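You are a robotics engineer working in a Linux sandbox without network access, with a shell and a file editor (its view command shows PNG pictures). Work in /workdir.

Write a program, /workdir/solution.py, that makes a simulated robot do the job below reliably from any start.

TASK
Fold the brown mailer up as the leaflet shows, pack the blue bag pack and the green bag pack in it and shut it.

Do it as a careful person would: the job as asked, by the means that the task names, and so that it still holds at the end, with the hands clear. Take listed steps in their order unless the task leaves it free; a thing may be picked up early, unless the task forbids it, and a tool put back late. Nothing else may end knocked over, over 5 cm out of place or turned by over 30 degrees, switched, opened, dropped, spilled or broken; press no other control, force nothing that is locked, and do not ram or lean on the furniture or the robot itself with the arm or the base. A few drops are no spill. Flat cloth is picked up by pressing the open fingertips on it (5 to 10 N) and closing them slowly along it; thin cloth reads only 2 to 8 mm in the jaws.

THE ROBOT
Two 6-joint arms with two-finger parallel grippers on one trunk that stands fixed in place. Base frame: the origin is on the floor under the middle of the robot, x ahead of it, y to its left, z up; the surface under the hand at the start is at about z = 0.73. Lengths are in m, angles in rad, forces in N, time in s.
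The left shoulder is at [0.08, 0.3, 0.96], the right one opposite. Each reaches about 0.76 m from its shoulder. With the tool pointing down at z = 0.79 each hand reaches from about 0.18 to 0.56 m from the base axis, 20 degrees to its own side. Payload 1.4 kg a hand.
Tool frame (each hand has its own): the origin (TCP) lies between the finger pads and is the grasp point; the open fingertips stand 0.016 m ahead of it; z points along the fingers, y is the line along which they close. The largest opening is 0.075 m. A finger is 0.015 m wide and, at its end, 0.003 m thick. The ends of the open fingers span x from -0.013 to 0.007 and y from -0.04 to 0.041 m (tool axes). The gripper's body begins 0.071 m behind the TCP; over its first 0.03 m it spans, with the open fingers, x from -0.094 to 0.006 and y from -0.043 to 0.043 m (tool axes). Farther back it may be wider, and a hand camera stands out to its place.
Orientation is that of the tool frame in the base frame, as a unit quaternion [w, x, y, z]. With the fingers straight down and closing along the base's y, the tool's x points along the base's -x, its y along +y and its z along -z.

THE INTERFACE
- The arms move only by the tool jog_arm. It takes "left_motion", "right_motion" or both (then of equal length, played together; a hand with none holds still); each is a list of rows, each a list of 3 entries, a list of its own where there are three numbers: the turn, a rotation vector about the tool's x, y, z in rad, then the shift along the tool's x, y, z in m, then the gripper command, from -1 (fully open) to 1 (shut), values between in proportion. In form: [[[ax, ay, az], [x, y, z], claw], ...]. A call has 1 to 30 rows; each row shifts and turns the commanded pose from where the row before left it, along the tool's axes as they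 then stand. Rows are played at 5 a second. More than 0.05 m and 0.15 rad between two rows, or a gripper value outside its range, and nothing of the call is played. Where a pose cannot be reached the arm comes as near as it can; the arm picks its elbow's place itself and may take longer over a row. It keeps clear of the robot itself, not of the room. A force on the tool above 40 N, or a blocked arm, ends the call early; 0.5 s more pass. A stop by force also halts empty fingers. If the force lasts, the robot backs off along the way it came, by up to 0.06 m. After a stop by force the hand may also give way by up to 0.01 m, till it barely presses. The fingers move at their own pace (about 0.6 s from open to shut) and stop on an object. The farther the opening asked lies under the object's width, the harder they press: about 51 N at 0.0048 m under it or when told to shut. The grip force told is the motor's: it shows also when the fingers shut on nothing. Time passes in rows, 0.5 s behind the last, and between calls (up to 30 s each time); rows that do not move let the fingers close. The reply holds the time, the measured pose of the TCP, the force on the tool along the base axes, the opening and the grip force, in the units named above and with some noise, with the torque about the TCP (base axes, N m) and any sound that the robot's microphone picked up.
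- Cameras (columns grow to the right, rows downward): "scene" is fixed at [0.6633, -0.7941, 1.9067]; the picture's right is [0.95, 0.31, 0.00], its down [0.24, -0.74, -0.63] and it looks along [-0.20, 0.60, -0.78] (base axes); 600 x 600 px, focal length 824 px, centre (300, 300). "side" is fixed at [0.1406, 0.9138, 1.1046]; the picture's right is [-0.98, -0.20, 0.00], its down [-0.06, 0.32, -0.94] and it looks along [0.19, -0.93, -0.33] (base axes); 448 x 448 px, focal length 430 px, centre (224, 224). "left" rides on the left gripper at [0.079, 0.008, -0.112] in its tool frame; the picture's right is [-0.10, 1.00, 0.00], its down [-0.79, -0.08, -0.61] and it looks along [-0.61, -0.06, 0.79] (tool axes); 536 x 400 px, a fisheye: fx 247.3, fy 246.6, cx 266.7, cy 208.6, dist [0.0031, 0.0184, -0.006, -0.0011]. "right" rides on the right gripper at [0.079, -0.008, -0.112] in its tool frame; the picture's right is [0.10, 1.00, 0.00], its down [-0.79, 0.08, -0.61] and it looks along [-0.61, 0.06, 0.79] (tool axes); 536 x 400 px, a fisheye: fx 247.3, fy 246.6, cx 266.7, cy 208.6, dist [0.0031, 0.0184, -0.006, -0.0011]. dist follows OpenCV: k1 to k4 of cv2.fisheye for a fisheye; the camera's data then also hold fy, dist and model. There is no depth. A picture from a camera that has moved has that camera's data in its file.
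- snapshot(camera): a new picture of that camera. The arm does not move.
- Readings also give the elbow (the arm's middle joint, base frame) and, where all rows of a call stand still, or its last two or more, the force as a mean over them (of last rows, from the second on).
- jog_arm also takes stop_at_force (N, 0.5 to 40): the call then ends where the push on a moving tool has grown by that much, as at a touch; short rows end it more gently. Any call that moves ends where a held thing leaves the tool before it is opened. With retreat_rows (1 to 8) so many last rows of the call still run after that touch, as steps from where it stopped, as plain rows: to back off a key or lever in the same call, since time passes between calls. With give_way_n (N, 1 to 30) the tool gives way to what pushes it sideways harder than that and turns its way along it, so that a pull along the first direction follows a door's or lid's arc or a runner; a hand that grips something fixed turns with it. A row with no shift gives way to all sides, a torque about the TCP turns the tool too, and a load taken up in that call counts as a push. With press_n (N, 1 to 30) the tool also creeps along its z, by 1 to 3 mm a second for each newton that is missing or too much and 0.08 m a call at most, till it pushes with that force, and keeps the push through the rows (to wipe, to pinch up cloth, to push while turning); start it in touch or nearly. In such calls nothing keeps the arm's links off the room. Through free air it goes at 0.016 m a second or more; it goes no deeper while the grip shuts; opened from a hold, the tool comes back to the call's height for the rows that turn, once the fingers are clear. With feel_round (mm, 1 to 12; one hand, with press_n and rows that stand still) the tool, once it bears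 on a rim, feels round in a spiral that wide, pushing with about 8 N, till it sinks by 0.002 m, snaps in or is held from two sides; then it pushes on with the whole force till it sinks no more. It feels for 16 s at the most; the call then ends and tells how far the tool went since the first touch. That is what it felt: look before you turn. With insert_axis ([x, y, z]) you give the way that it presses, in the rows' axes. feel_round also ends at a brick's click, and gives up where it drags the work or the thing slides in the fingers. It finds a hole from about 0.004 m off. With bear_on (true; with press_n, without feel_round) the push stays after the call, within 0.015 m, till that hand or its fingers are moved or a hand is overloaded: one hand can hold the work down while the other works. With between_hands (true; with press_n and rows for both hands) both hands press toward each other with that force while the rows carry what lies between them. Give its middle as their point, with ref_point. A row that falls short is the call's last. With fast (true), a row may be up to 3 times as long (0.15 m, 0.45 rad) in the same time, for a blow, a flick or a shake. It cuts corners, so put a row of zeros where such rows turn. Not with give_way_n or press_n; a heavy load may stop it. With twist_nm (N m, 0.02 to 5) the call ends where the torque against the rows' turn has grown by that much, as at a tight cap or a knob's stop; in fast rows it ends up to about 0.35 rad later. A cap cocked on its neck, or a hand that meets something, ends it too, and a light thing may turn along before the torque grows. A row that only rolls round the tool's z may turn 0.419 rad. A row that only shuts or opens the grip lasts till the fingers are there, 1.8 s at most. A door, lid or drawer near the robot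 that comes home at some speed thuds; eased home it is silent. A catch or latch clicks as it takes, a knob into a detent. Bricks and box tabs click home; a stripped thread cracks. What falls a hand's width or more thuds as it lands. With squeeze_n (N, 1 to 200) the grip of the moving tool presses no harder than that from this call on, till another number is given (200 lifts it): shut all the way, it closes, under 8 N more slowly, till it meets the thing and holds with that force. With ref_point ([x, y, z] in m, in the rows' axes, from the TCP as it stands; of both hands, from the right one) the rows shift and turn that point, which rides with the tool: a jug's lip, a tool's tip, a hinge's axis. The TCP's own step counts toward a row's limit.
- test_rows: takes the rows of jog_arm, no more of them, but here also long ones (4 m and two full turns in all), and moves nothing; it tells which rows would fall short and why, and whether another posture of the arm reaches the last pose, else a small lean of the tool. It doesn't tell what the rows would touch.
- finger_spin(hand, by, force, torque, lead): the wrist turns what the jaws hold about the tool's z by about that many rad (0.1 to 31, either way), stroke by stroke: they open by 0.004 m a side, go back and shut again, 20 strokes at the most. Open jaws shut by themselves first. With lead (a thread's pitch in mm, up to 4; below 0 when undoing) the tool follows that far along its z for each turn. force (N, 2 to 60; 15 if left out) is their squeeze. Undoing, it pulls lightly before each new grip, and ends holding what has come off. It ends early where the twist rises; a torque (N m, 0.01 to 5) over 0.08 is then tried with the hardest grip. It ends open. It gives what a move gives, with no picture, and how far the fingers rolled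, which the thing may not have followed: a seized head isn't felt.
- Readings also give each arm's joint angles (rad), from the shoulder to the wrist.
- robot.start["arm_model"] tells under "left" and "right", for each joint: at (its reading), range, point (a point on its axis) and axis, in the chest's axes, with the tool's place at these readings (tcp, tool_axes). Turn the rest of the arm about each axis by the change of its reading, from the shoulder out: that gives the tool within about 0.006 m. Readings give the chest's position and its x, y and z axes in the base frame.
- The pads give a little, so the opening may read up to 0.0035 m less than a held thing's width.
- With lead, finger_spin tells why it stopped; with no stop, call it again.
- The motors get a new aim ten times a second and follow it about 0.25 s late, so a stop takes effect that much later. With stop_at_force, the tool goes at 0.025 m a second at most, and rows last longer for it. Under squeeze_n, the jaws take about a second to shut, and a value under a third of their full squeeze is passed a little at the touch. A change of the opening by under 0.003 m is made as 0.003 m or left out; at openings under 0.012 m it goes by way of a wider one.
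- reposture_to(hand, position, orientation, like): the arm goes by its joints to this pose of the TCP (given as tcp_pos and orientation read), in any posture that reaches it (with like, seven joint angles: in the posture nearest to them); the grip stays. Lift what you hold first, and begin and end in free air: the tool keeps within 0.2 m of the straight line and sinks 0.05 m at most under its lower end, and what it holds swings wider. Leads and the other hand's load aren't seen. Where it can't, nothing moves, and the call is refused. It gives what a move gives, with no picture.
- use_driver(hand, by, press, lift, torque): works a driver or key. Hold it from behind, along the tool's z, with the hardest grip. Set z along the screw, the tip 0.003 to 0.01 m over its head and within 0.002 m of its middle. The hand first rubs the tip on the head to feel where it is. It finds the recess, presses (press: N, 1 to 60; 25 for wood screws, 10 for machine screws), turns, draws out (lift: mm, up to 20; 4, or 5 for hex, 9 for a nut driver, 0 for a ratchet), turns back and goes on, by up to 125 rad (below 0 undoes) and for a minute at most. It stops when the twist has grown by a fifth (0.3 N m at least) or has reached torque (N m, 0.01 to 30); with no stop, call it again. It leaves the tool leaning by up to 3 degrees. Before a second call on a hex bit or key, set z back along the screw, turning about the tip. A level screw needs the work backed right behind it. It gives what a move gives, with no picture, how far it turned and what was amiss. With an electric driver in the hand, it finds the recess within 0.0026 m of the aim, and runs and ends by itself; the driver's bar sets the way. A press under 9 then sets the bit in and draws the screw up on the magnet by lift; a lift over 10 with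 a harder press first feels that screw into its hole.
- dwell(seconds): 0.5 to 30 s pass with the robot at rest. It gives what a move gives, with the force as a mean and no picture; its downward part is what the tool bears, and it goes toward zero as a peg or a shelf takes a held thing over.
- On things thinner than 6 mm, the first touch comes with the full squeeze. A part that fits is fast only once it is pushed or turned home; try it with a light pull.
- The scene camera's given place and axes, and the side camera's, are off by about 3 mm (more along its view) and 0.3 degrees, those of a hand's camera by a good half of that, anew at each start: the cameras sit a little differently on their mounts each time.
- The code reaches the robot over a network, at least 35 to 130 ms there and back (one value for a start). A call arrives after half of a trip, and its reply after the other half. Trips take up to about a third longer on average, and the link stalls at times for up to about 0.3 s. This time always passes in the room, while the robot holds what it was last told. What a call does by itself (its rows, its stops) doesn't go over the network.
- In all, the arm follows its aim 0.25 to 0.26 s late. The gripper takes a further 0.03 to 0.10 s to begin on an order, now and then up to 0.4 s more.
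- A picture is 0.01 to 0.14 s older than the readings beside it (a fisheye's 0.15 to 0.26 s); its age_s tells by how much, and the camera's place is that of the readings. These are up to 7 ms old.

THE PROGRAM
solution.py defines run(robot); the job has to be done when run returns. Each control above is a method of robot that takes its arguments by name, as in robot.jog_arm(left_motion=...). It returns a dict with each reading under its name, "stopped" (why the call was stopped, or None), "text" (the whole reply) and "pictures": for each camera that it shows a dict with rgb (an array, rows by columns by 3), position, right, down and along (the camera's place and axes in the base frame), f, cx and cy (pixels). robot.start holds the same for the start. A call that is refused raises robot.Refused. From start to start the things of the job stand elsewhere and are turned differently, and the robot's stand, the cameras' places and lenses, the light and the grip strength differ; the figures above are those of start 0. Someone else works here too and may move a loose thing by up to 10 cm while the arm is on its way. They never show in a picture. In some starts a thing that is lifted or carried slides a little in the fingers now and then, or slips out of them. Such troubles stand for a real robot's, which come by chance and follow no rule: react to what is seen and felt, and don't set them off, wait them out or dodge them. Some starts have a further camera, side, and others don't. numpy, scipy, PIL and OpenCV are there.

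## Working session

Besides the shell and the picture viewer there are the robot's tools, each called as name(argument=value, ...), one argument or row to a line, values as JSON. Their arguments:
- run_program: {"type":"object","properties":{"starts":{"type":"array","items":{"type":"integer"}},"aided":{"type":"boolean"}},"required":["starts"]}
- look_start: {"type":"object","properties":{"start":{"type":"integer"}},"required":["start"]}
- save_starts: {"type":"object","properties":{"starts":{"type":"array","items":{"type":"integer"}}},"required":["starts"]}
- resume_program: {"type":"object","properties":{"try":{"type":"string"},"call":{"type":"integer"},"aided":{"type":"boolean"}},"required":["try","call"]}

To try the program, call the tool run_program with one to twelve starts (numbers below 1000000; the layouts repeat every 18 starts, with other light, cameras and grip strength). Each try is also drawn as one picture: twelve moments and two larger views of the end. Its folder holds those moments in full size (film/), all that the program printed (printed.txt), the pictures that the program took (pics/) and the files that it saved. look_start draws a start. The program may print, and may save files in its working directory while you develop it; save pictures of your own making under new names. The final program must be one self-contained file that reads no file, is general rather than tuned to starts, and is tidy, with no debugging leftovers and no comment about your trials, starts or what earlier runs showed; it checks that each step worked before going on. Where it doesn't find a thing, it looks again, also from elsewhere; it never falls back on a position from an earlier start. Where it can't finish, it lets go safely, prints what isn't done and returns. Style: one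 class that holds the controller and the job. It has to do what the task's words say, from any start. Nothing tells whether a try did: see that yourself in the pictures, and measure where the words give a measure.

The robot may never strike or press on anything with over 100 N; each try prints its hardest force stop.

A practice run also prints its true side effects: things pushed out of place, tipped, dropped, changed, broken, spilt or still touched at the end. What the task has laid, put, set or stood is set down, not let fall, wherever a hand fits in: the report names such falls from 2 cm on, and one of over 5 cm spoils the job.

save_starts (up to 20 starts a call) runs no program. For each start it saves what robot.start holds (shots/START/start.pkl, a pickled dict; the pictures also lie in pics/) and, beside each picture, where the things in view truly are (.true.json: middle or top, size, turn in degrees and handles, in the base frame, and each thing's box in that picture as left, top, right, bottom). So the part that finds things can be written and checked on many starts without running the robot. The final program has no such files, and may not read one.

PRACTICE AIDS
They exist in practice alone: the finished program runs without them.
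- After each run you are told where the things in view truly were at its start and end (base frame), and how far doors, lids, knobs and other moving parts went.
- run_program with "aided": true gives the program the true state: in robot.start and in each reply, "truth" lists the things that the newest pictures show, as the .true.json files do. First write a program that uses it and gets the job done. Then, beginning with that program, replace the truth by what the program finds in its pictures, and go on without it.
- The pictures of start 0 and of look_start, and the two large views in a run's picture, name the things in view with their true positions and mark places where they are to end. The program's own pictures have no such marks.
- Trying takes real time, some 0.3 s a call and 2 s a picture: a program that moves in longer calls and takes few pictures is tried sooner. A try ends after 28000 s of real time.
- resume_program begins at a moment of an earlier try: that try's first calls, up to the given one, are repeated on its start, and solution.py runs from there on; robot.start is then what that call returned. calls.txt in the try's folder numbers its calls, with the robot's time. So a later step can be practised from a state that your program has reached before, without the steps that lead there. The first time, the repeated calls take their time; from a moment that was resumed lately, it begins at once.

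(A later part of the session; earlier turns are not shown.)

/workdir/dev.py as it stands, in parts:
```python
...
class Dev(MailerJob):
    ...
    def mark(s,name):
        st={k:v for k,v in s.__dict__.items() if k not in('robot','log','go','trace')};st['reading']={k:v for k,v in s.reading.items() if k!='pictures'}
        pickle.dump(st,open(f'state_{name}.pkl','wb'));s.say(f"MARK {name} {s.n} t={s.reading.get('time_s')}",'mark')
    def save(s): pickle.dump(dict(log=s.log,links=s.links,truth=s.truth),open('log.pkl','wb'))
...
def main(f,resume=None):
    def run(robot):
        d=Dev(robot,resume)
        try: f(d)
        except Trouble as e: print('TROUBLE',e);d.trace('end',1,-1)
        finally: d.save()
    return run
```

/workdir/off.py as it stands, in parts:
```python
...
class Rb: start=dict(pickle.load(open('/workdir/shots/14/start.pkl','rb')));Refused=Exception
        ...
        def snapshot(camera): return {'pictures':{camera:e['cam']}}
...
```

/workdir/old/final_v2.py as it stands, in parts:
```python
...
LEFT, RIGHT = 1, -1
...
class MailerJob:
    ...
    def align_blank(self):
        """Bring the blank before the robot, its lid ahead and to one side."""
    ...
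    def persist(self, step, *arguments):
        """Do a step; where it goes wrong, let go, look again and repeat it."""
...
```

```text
truly, at the end (base frame, m): brown mailer middle [0.439, -0.077, 0.731], turned 12.0 degrees; blue bag pack middle [0.439, -0.076, 0.741], turned 12.0 degrees; brown mailer inside top [0.438, -0.073, 0.733], turned 12.0 degrees; green bag pack middle [0.441, -0.079, 0.758], turned -167.0 degrees; brown mailer left front ear middle [0.357, -0.125, 0.76], turned to 89.5 degrees (shut 90.0, open 0.0); brown mailer left wall top middle [0.35, -0.096, 0.791], turned to 81.1 degrees (shut 90.0, open 0.0); brown mailer left outer wall middle [0.347, -0.096, 0.761], turned to 89.6 degrees (shut 90.0, open 0.0); brown mailer front wall middle [0.45, -0.13, 0.761], turned to 89.4 degrees (shut 90.0, open 0.0); brown mailer left inner wall middle [0.354, -0.095, 0.763], turned to 98.1 degrees (shut 90.0, open 0.0); brown mailer left lid wing middle [0.363, -0.092, 0.767], turned to 103.2 degrees (shut 90.0, open 0.0); brown mailer tuck flap middle [0.449, -0.127, 0.76], turned to 88.1 degrees (shut 90.0, open 0.0); brown mailer left back ear middle [0.344, -0.066, 0.759], turned to 89.5 degrees (shut 90.0, open 0.0); brown mailer lid middle [0.438, -0.076, 0.788], turned to 91.5 degrees (shut 90.0, open 0.0); brown mailer right front ear middle [0.533, -0.088, 0.76], turned to 89.5 degrees (shut 90.0, open 0.0); brown mailer back wall middle [0.427, -0.024, 0.761], turned to 91.0 degrees (shut 90.0, open 0.0); brown mailer right wall top middle [0.527, -0.058, 0.791], turned to 81.7 degrees (shut 90.0, open 0.0)
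truly, parts that move: brown mailer left inner wall turns from 90 (shut) to 0 (open) degrees: 0 at the start, 0 to 107 on the way, 98.1 at the end; brown mailer left back ear turns from 90 (shut) to 0 (open) degrees: 0 at the start, -27.3 to 152.4 on the way, 89.5 at the end; brown mailer left wall top turns from 90 (shut) to 0 (open) degrees: 0 at the start, 0 to 98.1 on the way, 81.1 at the end; brown mailer left lid wing turns from 90 (shut) to 0 (open) degrees: 0 at the start, -10.2 to 172 on the way, 103.2 at the end; brown mailer left outer wall turns from 90 (shut) to 0 (open) degrees: -0 at the start, -0 to 90.4 on the way, 89.6 at the end; brown mailer left front ear turns from 90 (shut) to 0 (open) degrees: -0 at the start, -19.6 to 141.7 on the way, 89.5 at the end; brown mailer back wall turns from 90 (shut) to 0 (open) degrees: -0 at the start, -0 to 148.9 on the way, 91 at the end; brown mailer lid turns from 90 (shut) to 0 (open) degrees: -0 at the start, -3.9 to 91.5 on the way, 91.5 at the end
Setback: the edge of the front wall is not pinched.
The mailer is folded, packed and shut.

start 82: the program ran to its end; ended at 1169 s after 397 calls; force stops 0; side effects: none; picture: runs/108_start82/film.png
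truly, at the start (base frame, m): brown mailer middle [0.37, 0.041, 0.731], turned -107.0 degrees; blue bag pack middle [0.437, 0.379, 0.738], turned 4.0 degrees; brown mailer inside top [0.374, 0.04, 0.733], turned -107.0 degrees; green bag pack middle [0.503, -0.232, 0.738], turned -156.0 degrees; brown mailer right inner wall middle [0.314, -0.139, 0.731], turned to 0.0 degrees (shut 90.0, open 0.0); brown mailer right wall top middle [0.324, -0.108, 0.731], turned to 0.0 degrees (shut 90.0, open 0.0); brown mailer left inner wall middle [0.426, 0.22, 0.731], turned to 0.0 degrees (shut 90.0, open 0.0); brown mailer left front ear middle [0.326, 0.174, 0.731], turned to -0.0 degrees (shut 90.0, open 0.0); brown mailer left wall top middle [0.417, 0.19, 0.731], turned to 0.0 degrees (shut 90.0, open 0.0); brown mailer right outer wall middle [0.333, -0.077, 0.731], turned to -0.0 degrees (shut 90.0, open 0.0); brown mailer right back ear middle [0.415, -0.092, 0.731], turned to 0.0 degrees (shut 90.0, open 0.0)
truly, at the end (base frame, m): brown mailer middle [0.454, -0.093, 0.731], turned 16.0 degrees; blue bag pack middle [0.452, -0.097, 0.741], turned 15.0 degrees; brown mailer inside top [0.453, -0.089, 0.733], turned 16.0 degrees; green bag pack middle [0.453, -0.09, 0.758], turned 17.0 degrees; brown mailer left front ear middle [0.376, -0.147, 0.76], turned to 89.5 degrees (shut 90.0, open 0.0); brown mailer left wall top middle [0.367, -0.118, 0.791], turned to 81.1 degrees (shut 90.0, open 0.0); brown mailer left outer wall middle [0.364, -0.119, 0.761], turned to 89.6 degrees (shut 90.0, open 0.0); brown mailer left inner wall middle [0.371, -0.117, 0.763], turned to 98.1 degrees (shut 90.0, open 0.0); brown mailer left lid wing middle [0.38, -0.113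, 0.767], turned to 103.2 degrees (shut 90.0, open 0.0); brown mailer front wall middle [0.469, -0.145, 0.761], turned to 89.3 degrees (shut 90.0, open 0.0); brown mailer tuck flap middle [0.468, -0.142, 0.76], turned to 88.1 degrees (shut 90.0, open 0.0); brown mailer left back ear middle [0.359, -0.089, 0.759], turned to 89.5 degrees (shut 90.0, open 0.0); brown mailer lid middle [0.454, -0.092, 0.788], turned to 91.5 degrees (shut 90.0, open 0.0); brown mailer back wall middle [0.439, -0.041, 0.761], turned to 91.0 degrees (shut 90.0, open 0.0); brown mailer right front ear middle [0.549, -0.097, 0.76], turned to 89.5 degrees (shut 90.0, open 0.0); brown mailer right lid wing middle [0.528, -0.071, 0.767], turned to 103.2 degrees (shut 90.0, open 0.0)
truly, parts that move: brown mailer right inner wall turns from 90 (shut) to 0 (open) degrees: 0 at the start, 0 to 108.2 on the way, 98.7 at the end; brown mailer right wall top turns from 90 (shut) to 0 (open) degrees: 0 at the start, 0 to 96 on the way, 80.5 at the end; brown mailer left inner wall turns from 90 (shut) to 0 (open) degrees: 0 at the start, 0 to 109.4 on the way, 98.1 at the end; brown mailer left front ear turns from 90 (shut) to 0 (open) degrees: -0 at the start, -21.4 to 146 on the way, 89.5 at the end; brown mailer left wall top turns from 90 (shut) to 0 (open) degrees: 0 at the start, 0 to 96.2 on the way, 81.1 at the end; brown mailer right outer wall turns from 90 (shut) to 0 (open) degrees: -0 at the start, -0 to 90.4 on the way, 89.6 at the end; brown mailer right back ear turns from 90 (shut) to 0 (open) degrees: 0 at the start, -26.7 to 149.1 on the way, 89.5 at the end; brown mailer left outer wall turns from 90 (shut) to 0 (open) degrees: -0 at the start, -0 to 90.4 on the way, 89.6 at the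 end
The mailer is folded, packed and shut.

start 83: the program ran to its end; ended at 1119 s after 387 calls; force stops 0; side effects: none; picture: runs/108_start83/film.png
truly, at the start (base frame, m): brown mailer middle [0.447, -0.026, 0.731], turned -123.0 degrees; blue bag pack middle [0.602, 0.293, 0.738], turned 4.0 degrees; brown mailer inside top [0.45, -0.028, 0.733], turned -123.0 degrees; green bag pack middle [0.431, -0.418, 0.738], turned 2.0 degrees; brown mailer right inner wall middle [0.344, -0.183, 0.731], turned to 0.0 degrees (shut 90.0, open 0.0); brown mailer right wall top middle [0.362, -0.156, 0.731], turned to 0.0 degrees (shut 90.0, open 0.0); brown mailer right outer wall middle [0.38, -0.129, 0.731], turned to -0.0 degrees (shut 90.0, open 0.0); brown mailer right back ear middle [0.454, -0.166, 0.731], turned to 0.0 degrees (shut 90.0, open 0.0); brown mailer right front ear middle [0.316, -0.076, 0.731], turned to -0.0 degrees (shut 90.0, open 0.0); brown mailer right lid wing middle [0.53, -0.203, 0.731], turned to 0.0 degrees (shut 90.0, open 0.0); brown mailer back wall middle [0.517, -0.071, 0.731], turned to -0.0 degrees (shut 90.0, open 0.0); brown mailer front wall middle [0.377, 0.02, 0.731], turned to 0.0 degrees (shut 90.0, open 0.0); brown mailer lid middle [0.586, -0.116, 0.731], turned to -0.0 degrees (shut 90.0, open 0.0); brown mailer tuck flap middle [0.651, -0.159, 0.731], turned to -0.0 degrees (shut 90.0, open 0.0); brown mailer left outer wall middle [0.514, 0.077, 0.731], turned to -0.0 degrees (shut 90.0, open 0.0); brown mailer left back ear middle [0.578, 0.025, 0.731], turned to 0.0 degrees (shut 90.0, open 0.0)
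truly, at the end (base frame, m): brown mailer middle [0.451, -0.07, 0.731], turned 16.0 degrees; blue bag pack middle [0.452, -0.072, 0.741], turned 16.0 degrees; brown mailer inside top [0.45, -0.066, 0.733], turned 16.0 degrees; green bag pack middle [0.449, -0.065, 0.758], turned -163.0 degrees; brown mailer left front ear middle [0.372, -0.124, 0.76], turned to 89.5 degrees (shut 90.0, open 0.0); brown mailer left wall top middle [0.364, -0.094, 0.791], turned to 80.9 degrees (shut 90.0, open 0.0); brown mailer left outer wall middle [0.361, -0.095, 0.761], turned to 89.6 degrees (shut 90.0, open 0.0); brown mailer left inner wall middle [0.368, -0.093, 0.763], turned to 98.3 degrees (shut 90.0, open 0.0); brown mailer left lid wing middle [0.376, -0.09, 0.767], turned to 103.2 degrees (shut 90.0, open 0.0); brown mailer front wall middle [0.466, -0.122, 0.761], turned to 89.4 degrees (shut 90.0, open 0.0); brown mailer tuck flap middle [0.465, -0.119, 0.76], turned to 88.1 degrees (shut 90.0, open 0.0); brown mailer left back ear middle [0.356, -0.065, 0.759], turned to 89.5 degrees (shut 90.0, open 0.0); brown mailer lid middle [0.451, -0.069, 0.788], turned to 91.5 degrees (shut 90.0, open 0.0); brown mailer back wall middle [0.436, -0.018, 0.761], turned to 91.0 degrees (shut 90.0, open 0.0); brown mailer right front ear middle [0.546, -0.074, 0.76], turned to 89.5 degrees (shut 90.0, open 0.0); brown mailer right lid wing middle [0.525, -0.048, 0.767], turned to 103.2 degrees (shut 90.0, open 0.0)
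truly, parts that move: brown mailer right inner wall turns from 90 (shut) to 0 (open) degrees: 0 at the start, 0 to 106.6 on the way, 97.9 at the end; brown mailer right wall top turns from 90 (shut) to 0 (open) degrees: 0 at the start, 0 to 98.8 on the way, 81.4 at the end; brown mailer right outer wall turns from 90 (shut) to 0 (open) degrees: -0 at the start, -0 to 90.4 on the way, 89.6 at the end; brown mailer right back ear turns from 90 (shut) to 0 (open) degrees: 0 at the start, -25.4 to 150.6 on the way, 89.5 at the end; brown mailer right front ear turns from 90 (shut) to 0 (open) degrees: -0 at the start, -21 to 149.7 on the way, 89.5 at the end; brown mailer right lid wing turns from 90 (shut) to 0 (open) degrees: 0 at the start, -9.9 to 172 on the way, 103.2 at the end; brown mailer back wall turns from 90 (shut) to 0 (open) degrees: -0 at the start, -0 to 148.4 on the way, 91 at the end; brown mailer front wall turns from 90 (shut) to 0 (open) degrees: 0 at the start, 0 to 145.6 on the way, 89.4 at the end
The mailer is folded, packed and shut.

start 84: the program ran to its end; ended at 1205 s after 426 calls; force stops 0; side effects: none; picture: runs/108_start84/film.png
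truly, at the start (base frame, m): brown mailer middle [0.422, 0.109, 0.731], turned 19.0 degrees; blue bag pack middle [0.526, 0.44, 0.738], turned -21.0 degrees; brown mailer inside top [0.421, 0.113, 0.733], turned 19.0 degrees; green bag pack middle [0.292, -0.182, 0.738], turned 158.0 degrees; brown mailer left front ear middle [0.341, -0.006, 0.731], turned to -0.0 degrees (shut 90.0, open 0.0); brown mailer left inner wall middle [0.244, 0.048, 0.731], turned to 0.0 degrees (shut 90.0, open 0.0); brown mailer left wall top middle [0.275, 0.058, 0.731], turned to 0.0 degrees (shut 90.0, open 0.0); brown mailer left outer wall middle [0.306, 0.069, 0.731], turned to -0.0 degrees (shut 90.0, open 0.0); brown mailer front wall middle [0.449, 0.03, 0.731], turned to 0.0 degrees (shut 90.0, open 0.0); brown mailer left back ear middle [0.288, 0.15, 0.731], turned to 0.0 degrees (shut 90.0, open 0.0); brown mailer tuck flap middle [0.342, 0.339, 0.731], turned to -0.0 degrees (shut 90.0, open 0.0); brown mailer back wall middle [0.395, 0.188, 0.731], turned to -0.0 degrees (shut 90.0, open 0.0); brown mailer left lid wing middle [0.27, 0.232, 0.731], turned to 0.0 degrees (shut 90.0, open 0.0); brown mailer right front ear middle [0.556, 0.068, 0.731], turned to -0.0 degrees (shut 90.0, open 0.0); brown mailer lid middle [0.368, 0.266, 0.731], turned to -0.0 degrees (shut 90.0, open 0.0); brown mailer right lid wing middle [0.466, 0.3, 0.731], turned to 0.0 degrees (shut 90.0, open 0.0)
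truly, at the end (base frame, m): brown mailer middle [0.45, -0.07, 0.731], turned 14.0 degrees; blue bag pack middle [0.449, -0.073, 0.741], turned 13.0 degrees; brown mailer inside top [0.449, -0.067, 0.733], turned 14.0 degrees; green bag pack middle [0.453, -0.069, 0.758], turned 13.0 degrees; brown mailer left front ear middle [0.369, -0.121, 0.76], turned to 89.5 degrees (shut 90.0, open 0.0); brown mailer left wall top middle [0.362, -0.092, 0.791], turned to 81.3 degrees (shut 90.0, open 0.0); brown mailer left outer wall middle [0.359, -0.092, 0.761], turned to 89.6 degrees (shut 90.0, open 0.0); brown mailer left inner wall middle [0.366, -0.091, 0.763], turned to 98.0 degrees (shut 90.0, open 0.0); brown mailer left lid wing middle [0.375, -0.088, 0.767], turned to 103.2 degrees (shut 90.0, open 0.0); brown mailer front wall middle [0.463, -0.123, 0.761], turned to 89.4 degrees (shut 90.0, open 0.0); brown mailer tuck flap middle [0.462, -0.12, 0.76], turned to 88.1 degrees (shut 90.0, open 0.0); brown mailer left back ear middle [0.355, -0.063, 0.759], turned to 89.5 degrees (shut 90.0, open 0.0); brown mailer lid middle [0.45, -0.07, 0.788], turned to 91.5 degrees (shut 90.0, open 0.0); brown mailer right front ear middle [0.545, -0.079, 0.76], turned to 89.5 degrees (shut 90.0, open 0.0); brown mailer back wall middle [0.437, -0.018, 0.761], turned to 91.0 degrees (shut 90.0, open 0.0); brown mailer right lid wing middle [0.524, -0.051, 0.767], turned to 103.2 degrees (shut 90.0, open 0.0)
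truly, parts that move: brown mailer left front ear turns from 90 (shut) to 0 (open) degrees: -0 at the start, -18.9 to 150 on the way, 89.5 at the end; brown mailer left inner wall turns from 90 (shut) to 0 (open) degrees: 0 at the start, 0 to 108.7 on the way, 98 at the end; brown mailer left wall top turns from 90 (shut) to 0 (open) degrees: 0 at the start, 0 to 96 on the way, 81.3 at the end; brown mailer left outer wall turns from 90 (shut) to 0 (open) degrees: -0 at the start, -0 to 90.4 on the way, 89.6 at the end; brown mailer front wall turns from 90 (shut) to 0 (open) degrees: 0 at the start, 0 to 144.7 on the way, 89.4 at the end; brown mailer left back ear turns from 90 (shut) to 0 (open) degrees: 0 at the start, -26.9 to 149.8 on the way, 89.5 at the end; brown mailer tuck flap turns from 90 (shut) to 0 (open) degrees: -0 at the start, -1.2 to 115.7 on the way, 88.1 at the end; brown mailer back wall turns from 90 (shut) to 0 (open) degrees: -0 at the start, -0 to 148.8 on the way, 91 at the end
The mailer is folded, packed and shut.

start 85: the program ran to its end; ended at 1132 s after 388 calls; force stops 0; side effects: none; picture: runs/108_start85/film.png
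truly, at the start (base frame, m): brown mailer middle [0.429, -0.093, 0.731], turned 37.0 degrees; blue bag pack middle [0.465, 0.28, 0.738], turned 61.0 degrees; brown mailer inside top [0.427, -0.09, 0.733], turned 37.0 degrees; green bag pack middle [0.364, -0.437, 0.738], turned -19.0 degrees; brown mailer left inner wall middle [0.278, -0.205, 0.731], turned to 0.0 degrees (shut 90.0, open 0.0); brown mailer left wall top middle [0.304, -0.186, 0.731], turned to 0.0 degrees (shut 90.0, open 0.0); brown mailer left front ear middle [0.387, -0.226, 0.731], turned to -0.0 degrees (shut 90.0, open 0.0); brown mailer left outer wall middle [0.33, -0.166, 0.731], turned to -0.0 degrees (shut 90.0, open 0.0); brown mailer left back ear middle [0.289, -0.095, 0.731], turned to 0.0 degrees (shut 90.0, open 0.0); brown mailer front wall middle [0.479, -0.16, 0.731], turned to 0.0 degrees (shut 90.0, open 0.0); brown mailer back wall middle [0.379, -0.026, 0.731], turned to -0.0 degrees (shut 90.0, open 0.0); brown mailer left lid wing middle [0.247, -0.021, 0.731], turned to 0.0 degrees (shut 90.0, open 0.0); brown mailer tuck flap middle [0.284, 0.103, 0.731], turned to -0.0 degrees (shut 90.0, open 0.0); brown mailer lid middle [0.33, 0.04, 0.731], turned to -0.0 degrees (shut 90.0, open 0.0); brown mailer right front ear middle [0.569, -0.091, 0.731], turned to -0.0 degrees (shut 90.0, open 0.0); brown mailer right lid wing middle [0.413, 0.102, 0.731], turned to 0.0 degrees (shut 90.0, open 0.0)
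truly, at the end (base frame, m): brown mailer middle [0.438, -0.1, 0.731], turned 12.0 degrees; blue bag pack middle [0.437, -0.102, 0.741], turned 12.0 degrees; brown mailer inside top [0.437, -0.096, 0.733], turned 12.0 degrees; green bag pack middle [0.444, -0.099, 0.758], turned -168.0 degrees; brown mailer left front ear middle [0.356, -0.149, 0.76], turned to 89.5 degrees (shut 90.0, open 0.0); brown mailer left wall top middle [0.35, -0.119, 0.791], turned to 81.7 degrees (shut 90.0, open 0.0); brown mailer left outer wall middle [0.346, -0.119, 0.761], turned to 89.6 degrees (shut 90.0, open 0.0); brown mailer left inner wall middle [0.353, -0.118, 0.763], turned to 97.5 degrees (shut 90.0, open 0.0); brown mailer front wall middle [0.449, -0.153, 0.761], turned to 89.4 degrees (shut 90.0, open 0.0); brown mailer left lid wing middle [0.362, -0.115, 0.767], turned to 103.2 degrees (shut 90.0, open 0.0); brown mailer tuck flap middle [0.448, -0.15, 0.76], turned to 88.1 degrees (shut 90.0, open 0.0); brown mailer left back ear middle [0.343, -0.089, 0.759], turned to 89.5 degrees (shut 90.0, open 0.0); brown mailer lid middle [0.438, -0.1, 0.788], turned to 91.5 degrees (shut 90.0, open 0.0); brown mailer right front ear middle [0.532, -0.111, 0.76], turned to 89.5 degrees (shut 90.0, open 0.0); brown mailer back wall middle [0.427, -0.048, 0.761], turned to 91.0 degrees (shut 90.0, open 0.0); brown mailer right wall top middle [0.526, -0.081, 0.791], turned to 81.0 degrees (shut 90.0, open 0.0)
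truly, parts that move: brown mailer left inner wall turns from 90 (shut) to 0 (open) degrees: 0 at the start, 0 to 107.9 on the way, 97.5 at the end; brown mailer left wall top turns from 90 (shut) to 0 (open) degrees: 0 at the start, 0 to 96.4 on the way, 81.7 at the end; brown mailer left front ear turns from 90 (shut) to 0 (open) degrees: -0 at the start, -18.9 to 145.1 on the way, 89.5 at the end; brown mailer left outer wall turns from 90 (shut) to 0 (open) degrees: -0 at the start, -0 to 90.4 on the way, 89.6 at the end; brown mailer left back ear turns from 90 (shut) to 0 (open) degrees: 0 at the start, -26.8 to 151 on the way, 89.5 at the end; brown mailer front wall turns from 90 (shut) to 0 (open) degrees: 0 at the start, 0 to 144.7 on the way, 89.4 at the end; brown mailer back wall turns from 90 (shut) to 0 (open) degrees: -0 at the start, -0 to 148.8 on the way, 91 at the end; brown mailer left lid wing turns from 90 (shut) to 0 (open) degrees: 0 at the start, -8.9 to 172 on the way, 103.2 at the end
The mailer is folded, packed and shut.

start 86: the program ran to its end; ended at 1173 s after 393 calls; force stops 0; side effects: none; picture: runs/108_start86/film.png
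truly, at the start (base frame, m): brown mailer middle [0.445, -0.003, 0.731], turned -71.0 degrees; blue bag pack middle [0.562, 0.377, 0.738], turned 42.0 degrees; brown mailer inside top [0.449, -0.002, 0.733], turned -71.0 degrees; green bag pack middle [0.608, -0.293, 0.738], turned 153.0 degrees; brown mailer left front ear middle [0.33, 0.077, 0.731], turned to -0.0 degrees (shut 90.0, open 0.0); brown mailer left inner wall middle [0.383, 0.175, 0.731], turned to 0.0 degrees (shut 90.0, open 0.0); brown mailer left wall top middle [0.393, 0.144, 0.731], turned to 0.0 degrees (shut 90.0, open 0.0); brown mailer left outer wall middle [0.404, 0.113, 0.731], turned to -0.0 degrees (shut 90.0, open 0.0); brown mailer left back ear middle [0.485, 0.132, 0.731], turned to 0.0 degrees (shut 90.0, open 0.0); brown mailer front wall middle [0.366, -0.03, 0.731], turned to 0.0 degrees (shut 90.0, open 0.0); brown mailer back wall middle [0.524, 0.025, 0.731], turned to -0.0 degrees (shut 90.0, open 0.0); brown mailer left lid wing middle [0.567, 0.15, 0.731], turned to 0.0 degrees (shut 90.0, open 0.0); brown mailer right front ear middle [0.405, -0.137, 0.731], turned to -0.0 degrees (shut 90.0, open 0.0); brown mailer lid middle [0.601, 0.052, 0.731], turned to -0.0 degrees (shut 90.0, open 0.0); brown mailer right outer wall middle [0.486, -0.119, 0.731], turned to -0.0 degrees (shut 90.0, open 0.0); brown mailer right back ear middle [0.56, -0.083, 0.731], turned to 0.0 degrees (shut 90.0, open 0.0)
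truly, at the end (base frame, m): brown mailer middle [0.45, -0.082, 0.731], turned 15.0 degrees; blue bag pack middle [0.452, -0.084, 0.741], turned 14.0 degrees; brown mailer inside top [0.449, -0.078, 0.733], turned 15.0 degrees; green bag pack middle [0.451, -0.08, 0.758], turned 17.0 degrees; brown mailer left front ear middle [0.37, -0.135, 0.76], turned to 89.5 degrees (shut 90.0, open 0.0); brown mailer left wall top middle [0.362, -0.105, 0.791], turned to 81.0 degrees (shut 90.0, open 0.0); brown mailer left outer wall middle [0.359, -0.106, 0.761], turned to 89.6 degrees (shut 90.0, open 0.0); brown mailer left inner wall middle [0.366, -0.104, 0.763], turned to 98.3 degrees (shut 90.0, open 0.0); brown mailer left lid wing middle [0.375, -0.101, 0.767], turned to 103.2 degrees (shut 90.0, open 0.0); brown mailer front wall middle [0.463, -0.135, 0.761], turned to 89.4 degrees (shut 90.0, open 0.0); brown mailer tuck flap middle [0.462, -0.132, 0.76], turned to 88.1 degrees (shut 90.0, open 0.0); brown mailer left back ear middle [0.355, -0.076, 0.759], turned to 89.5 degrees (shut 90.0, open 0.0); brown mailer lid middle [0.449, -0.082, 0.788], turned to 91.5 degrees (shut 90.0, open 0.0); brown mailer back wall middle [0.436, -0.031, 0.761], turned to 91.0 degrees (shut 90.0, open 0.0); brown mailer right front ear middle [0.544, -0.089, 0.76], turned to 89.5 degrees (shut 90.0, open 0.0); brown mailer right lid wing middle [0.524, -0.062, 0.767], turned to 103.2 degrees (shut 90.0, open 0.0)
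truly, parts that move: brown mailer left front ear turns from 90 (shut) to 0 (open) degrees: -0 at the start, -18.9 to 144.2 on the way, 89.5 at the end; brown mailer left inner wall turns from 90 (shut) to 0 (open) degrees: 0 at the start, 0 to 107.4 on the way, 98.3 at the end; brown mailer left wall top turns from 90 (shut) to 0 (open) degrees: 0 at the start, 0 to 96.1 on the way, 81 at the end; brown mailer left outer wall turns from 90 (shut) to 0 (open) degrees: -0 at the start, -0 to 90.4 on the way, 89.6 at the end; brown mailer left back ear turns from 90 (shut) to 0 (open) degrees: 0 at the start, -26.9 to 150.2 on the way, 89.5 at the end; brown mailer front wall turns from 90 (shut) to 0 (open) degrees: 0 at the start, 0 to 144.7 on the way, 89.4 at the end; brown mailer back wall turns from 90 (shut) to 0 (open) degrees: -0 at the start, -0.1 to 148.6 on the way, 91 at the end; brown mailer left lid wing turns from 90 (shut) to 0 (open) degrees: 0 at the start, -2.6 to 172 on the way, 103.2 at the end
The mailer is folded, packed and shut.

start 87: the program ran to its end; ended at 1133 s after 399 calls; force stops 0; side effects: none; picture: runs/108_start87/film.png
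truly, at the start (base frame, m): brown mailer middle [0.39, 0.056, 0.731], turned -104.0 degrees; blue bag pack middle [0.593, 0.278, 0.738], turned 113.0 degrees; brown mailer inside top [0.394, 0.055, 0.733], turned -104.0 degrees; green bag pack middle [0.508, -0.186, 0.738], turned 145.0 degrees; brown mailer left inner wall middle [0.434, 0.239, 0.731], turned to 0.0 degrees (shut 90.0, open 0.0); brown mailer left front ear middle [0.337, 0.186, 0.731], turned to -0.0 degrees (shut 90.0, open 0.0); brown mailer left wall top middle [0.427, 0.208, 0.731], turned to 0.0 degrees (shut 90.0, open 0.0); brown mailer right inner wall middle [0.346, -0.127, 0.731], turned to 0.0 degrees (shut 90.0, open 0.0); brown mailer left outer wall middle [0.419, 0.176, 0.731], turned to -0.0 degrees (shut 90.0, open 0.0); brown mailer right wall top middle [0.354, -0.095, 0.731], turned to 0.0 degrees (shut 90.0, open 0.0)
truly, at the end (base frame, m): brown mailer middle [0.447, -0.09, 0.731], turned 10.0 degrees; blue bag pack middle [0.446, -0.095, 0.741], turned -170.0 degrees; brown mailer inside top [0.447, -0.086, 0.733], turned 10.0 degrees; green bag pack middle [0.449, -0.086, 0.758], turned 10.0 degrees; brown mailer left front ear middle [0.364, -0.136, 0.76], turned to 89.5 degrees (shut 90.0, open 0.0); brown mailer left wall top middle [0.359, -0.106, 0.791], turned to 81.3 degrees (shut 90.0, open 0.0); brown mailer left outer wall middle [0.355, -0.107, 0.761], turned to 89.6 degrees (shut 90.0, open 0.0); brown mailer front wall middle [0.457, -0.144, 0.761], turned to 89.4 degrees (shut 90.0, open 0.0); brown mailer left inner wall middle [0.362, -0.105, 0.763], turned to 97.9 degrees (shut 90.0, open 0.0); brown mailer tuck flap middle [0.456, -0.141, 0.76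], turned to 88.1 degrees (shut 90.0, open 0.0); brown mailer left lid wing middle [0.371, -0.103, 0.767], turned to 103.2 degrees (shut 90.0, open 0.0); brown mailer left back ear middle [0.353, -0.077, 0.759], turned to 89.5 degrees (shut 90.0, open 0.0); brown mailer lid middle [0.447, -0.09, 0.788], turned to 91.5 degrees (shut 90.0, open 0.0); brown mailer right front ear middle [0.541, -0.105, 0.76], turned to 89.5 degrees (shut 90.0, open 0.0); brown mailer back wall middle [0.438, -0.038, 0.761], turned to 91.0 degrees (shut 90.0, open 0.0); brown mailer right wall top middle [0.536, -0.075, 0.791], turned to 81.5 degrees (shut 90.0, open 0.0)
truly, parts that move: brown mailer left inner wall turns from 90 (shut) to 0 (open) degrees: 0 at the start, 0 to 107.1 on the way, 97.9 at the end; brown mailer left front ear turns from 90 (shut) to 0 (open) degrees: -0 at the start, -19.2 to 150.9 on the way, 89.5 at the end; brown mailer left wall top turns from 90 (shut) to 0 (open) degrees: 0 at the start, 0 to 95.6 on the way, 81.3 at the end; brown mailer right inner wall turns from 90 (shut) to 0 (open) degrees: 0 at the start, 0 to 107.3 on the way, 97.8 at the end; brown mailer left outer wall turns from 90 (shut) to 0 (open) degrees: -0 at the start, -0 to 90.4 on the way, 89.6 at the end; brown mailer right wall top turns from 90 (shut) to 0 (open) degrees: 0 at the start, 0 to 96.6 on the way, 81.5 at the end; brown mailer left back ear turns from 90 (shut) to 0 (open) degrees: 0 at the start, -15.4 to 151.4 on the way, 89.5 at the end; brown mailer front wall turns from 90 (shut) to 0 (open) degrees: 0 at the start, 0 to 144.9 on the way, 89.4 at the end
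The mailer is folded, packed and shut.
```

```bash
cd /workdir; ls runs/108_start77 runs/108_start77/film; grep -n -i "stop" runs/108_start77/calls.txt | cut -c1-300 | head; grep -n -i "stop" runs/095_start65/calls.txt | cut -c1-300 | head; cat runs/095_start65/printed.txt
```

```text
runs/108_start77:
calls.txt
film
film.png
pics
printed.txt
solution.py

runs/108_start77/film:
00_0s.png
01_74s.png
02_139s.png
03_217s.png
04_403s.png
05_559s.png
06_673s.png
07_792s.png
08_963s.png
09_1031s.png
10_1121s.png
11_1192s.png
The mailer is folded, packed and shut.
```

View /workdir/runs/108_start77/film.png

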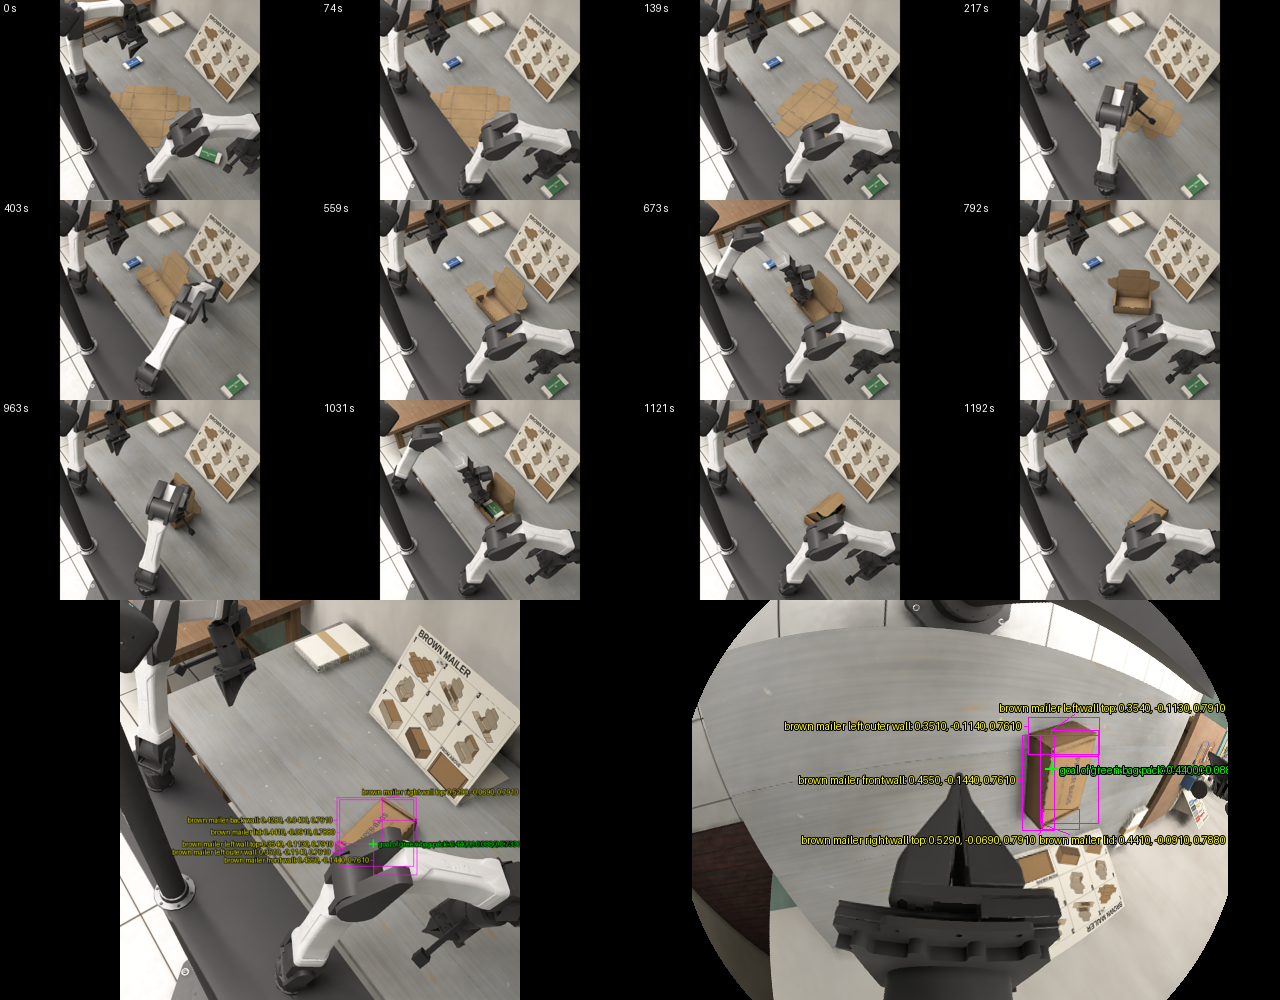

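```bash
cd /workdir && head -5 runs/108_start77/calls.txt | cut -c1-250; python - <<'E'
import difflib,re
def L(r): return [l.rstrip('\n') for l in open(f'runs/{r}/calls.txt')]
a=L('108_start77')
print(len(a))
for i,l in enumerate(a):
    if 'reposture' in l: print(i,l[:200])
E
python - <<'E'
from PIL import Image,ImageDraw
import glob
W=Image.new('RGB',(4*400,3*400))
for i,s in enumerate(range(76,88)):
    im=Image.open(f'/workdir/runs/108_start{s}/film.png').crop((690,600,1230,1000)).resize((400,296))
    W.paste(im,(i%4*400,i//4*400+52));ImageDraw.Draw(W).text((i%4*400+5,i//4*400+5),str(s))
W.save('/workdir/ends_108_hand.png')
W=Image.new('RGB',(4*400,3*400))
for i,s in enumerate(range(76,88)):
    im=Image.open(sorted(glob.glob(f'/workdir/runs/108_start{s}/film/*.png'))[-1]).convert('RGB').resize((400,400))
    W.paste(im,(i%4*400,i//4*400));ImageDraw.Draw(W).text((i%4*400+5,i//4*400+5),str(s),fill=(255,255,0))
W.save('/workdir/ends_108.png')
E
```

```text
1 2.6 s jog_arm
2 2.7 s snapshot
3 6.2 s jog_arm
4 6.3 s snapshot
5 9.6 s jog_arm
415
53 54 108.8 s reposture_to
54 55 109.6 s reposture_to
```

View /workdir/ends_108.png

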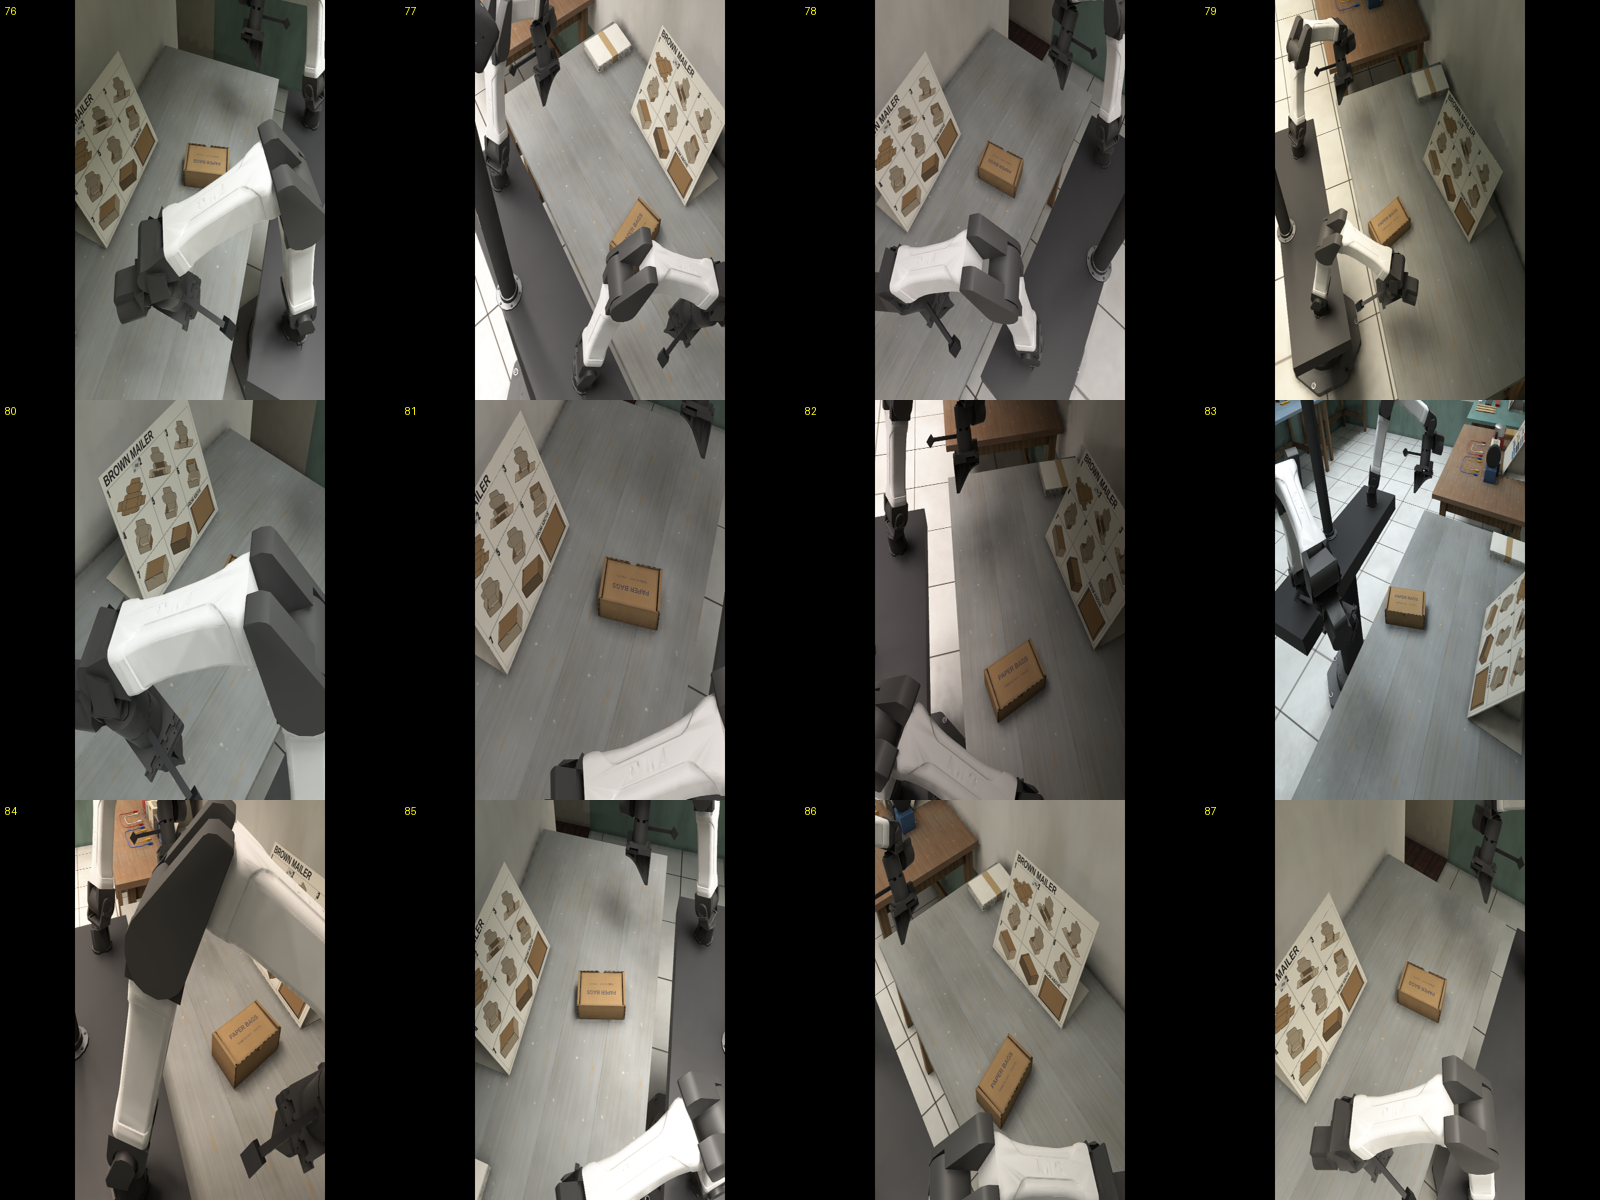

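View /workdir/runs/108_start80/film.png

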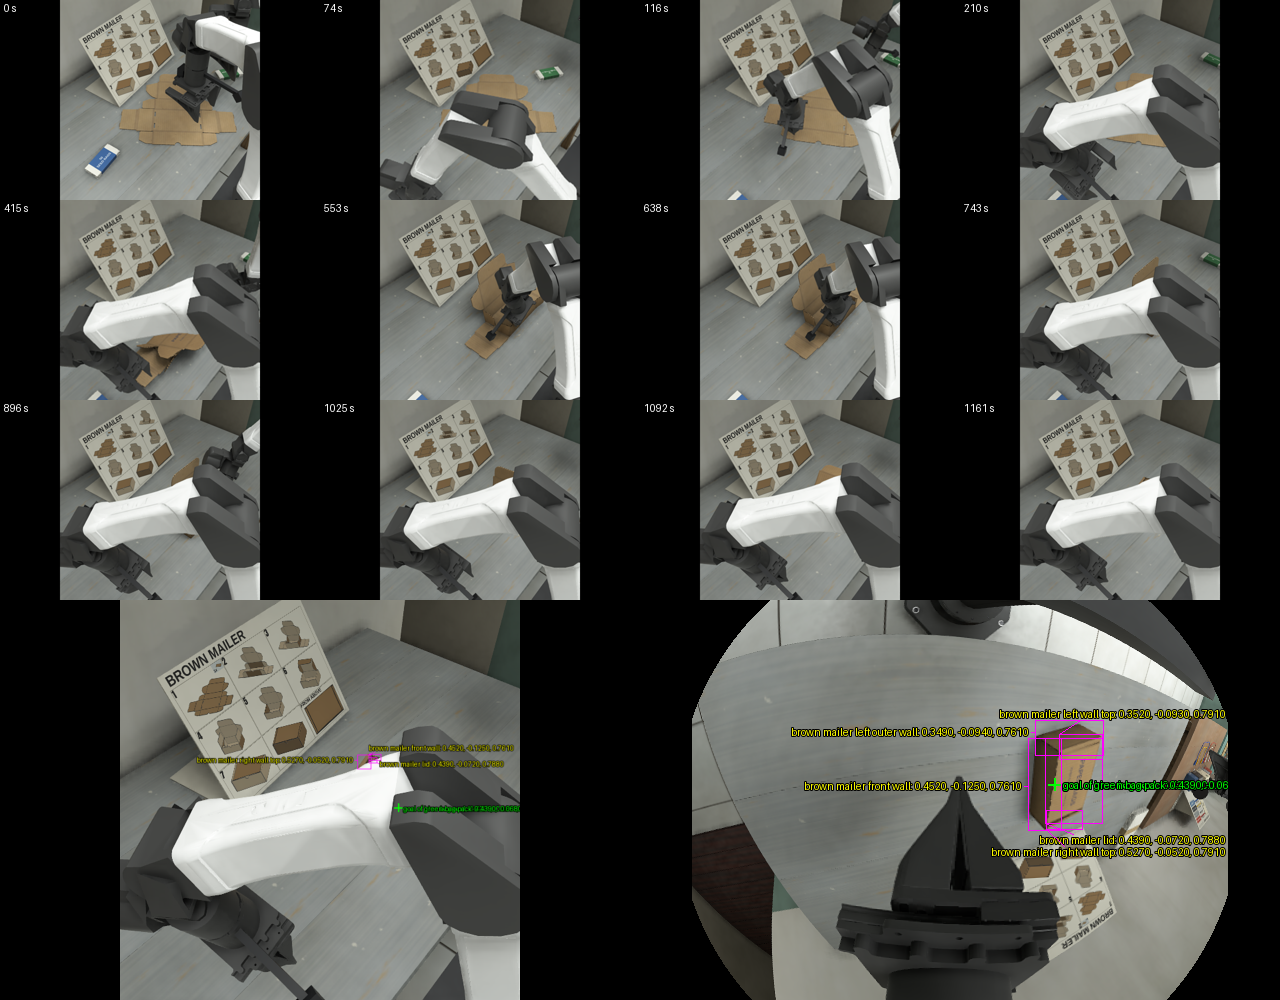

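```bash
cd /workdir && sed -n 34,62p runs/108_start77/calls.txt; ls runs/108_start77/pics | sed -n 1,70p | tr '\n' ' '
```

```text
34 68.8 s jog_arm
35 71.9 s jog_arm
36 72.0 s snapshot
37 74.3 s jog_arm
38 74.4 s snapshot
39 78.9 s jog_arm
40 83.3 s jog_arm
41 84.7 s jog_arm
42 86.1 s jog_arm
43 87.5 s jog_arm
44 89.0 s jog_arm
45 91.3 s jog_arm
46 92.9 s jog_arm
47 96.3 s jog_arm
48 97.8 s jog_arm
49 99.1 s jog_arm
50 101.1 s jog_arm
51 102.7 s jog_arm
52 106.5 s jog_arm
53 108.0 s jog_arm
54 108.8 s reposture_to
55 109.6 s reposture_to
56 109.7 s snapshot
57 109.9 s snapshot
58 110.0 s snapshot
59 111.7 s jog_arm
60 111.8 s snapshot
61 116.3 s jog_arm
62 123.0 s jog_arm
000_left.json 000_left.png 000_right.json 000_right.png 000_scene.json 000_scene.png 000_side.json 000_side.png 002_scene.json 002_scene.png 004_scene.json 004_scene.png 008_left.json 008_left.png 010_left.json 010_left.png 014_left.json 014_left.png 017_left.json 017_left.png 019_right.json 019_right.png 022_right.json 022_right.png 025_right.json 025_right.png 027_right.json 027_right.png 028_scene.json 028_scene.png 030_left.json 030_left.png 032_right.json 032_right.png 035_right.json 035_right.png 038_right.json 038_right.png 044_right.json 044_right.png 047_scene.json 047_scene.png 070_scene.json 070_scene.png 071_left.json 071_left.png 072_right.json 072_right.png 074_scene.json 074_scene.png 079_scene.json 079_scene.png 084_scene.json 084_scene.png 089_scene.json 089_scene.png 091_left.json 091_left.png 094_left.json 094_left.png 096_left.json 096_left.png 099_left.json 099_left.png 101_left.json 101_left.png 103_left.json 103_left.png 106_left.json 106_left.png 
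```

```bash
cd /workdir && cat > solution.py <<'E'
import sys; sys.path.insert(0,'/workdir')
from dev import *
def f(d):
    d.QUIET=('camera',)
    d.persist(d.survey);d.persist(d.move_pack_aside,'blue',LEFT);d.persist(d.move_pack_aside,'green',RIGHT)
    d.mark('aside');print(d.limit,d.depth)
    take=d.take
    def tk(r):
        take(r)
        if r.get('stopped'):
            print(r['text'])
            for c in('scene','left','right'): d.robot.snapshot(camera=c)
            raise SystemExit
    d.take=tk
    try: d.align_blank()
    except SystemExit: pass
    del d.take
run=main(f)
E
```

```text
(no output)
```

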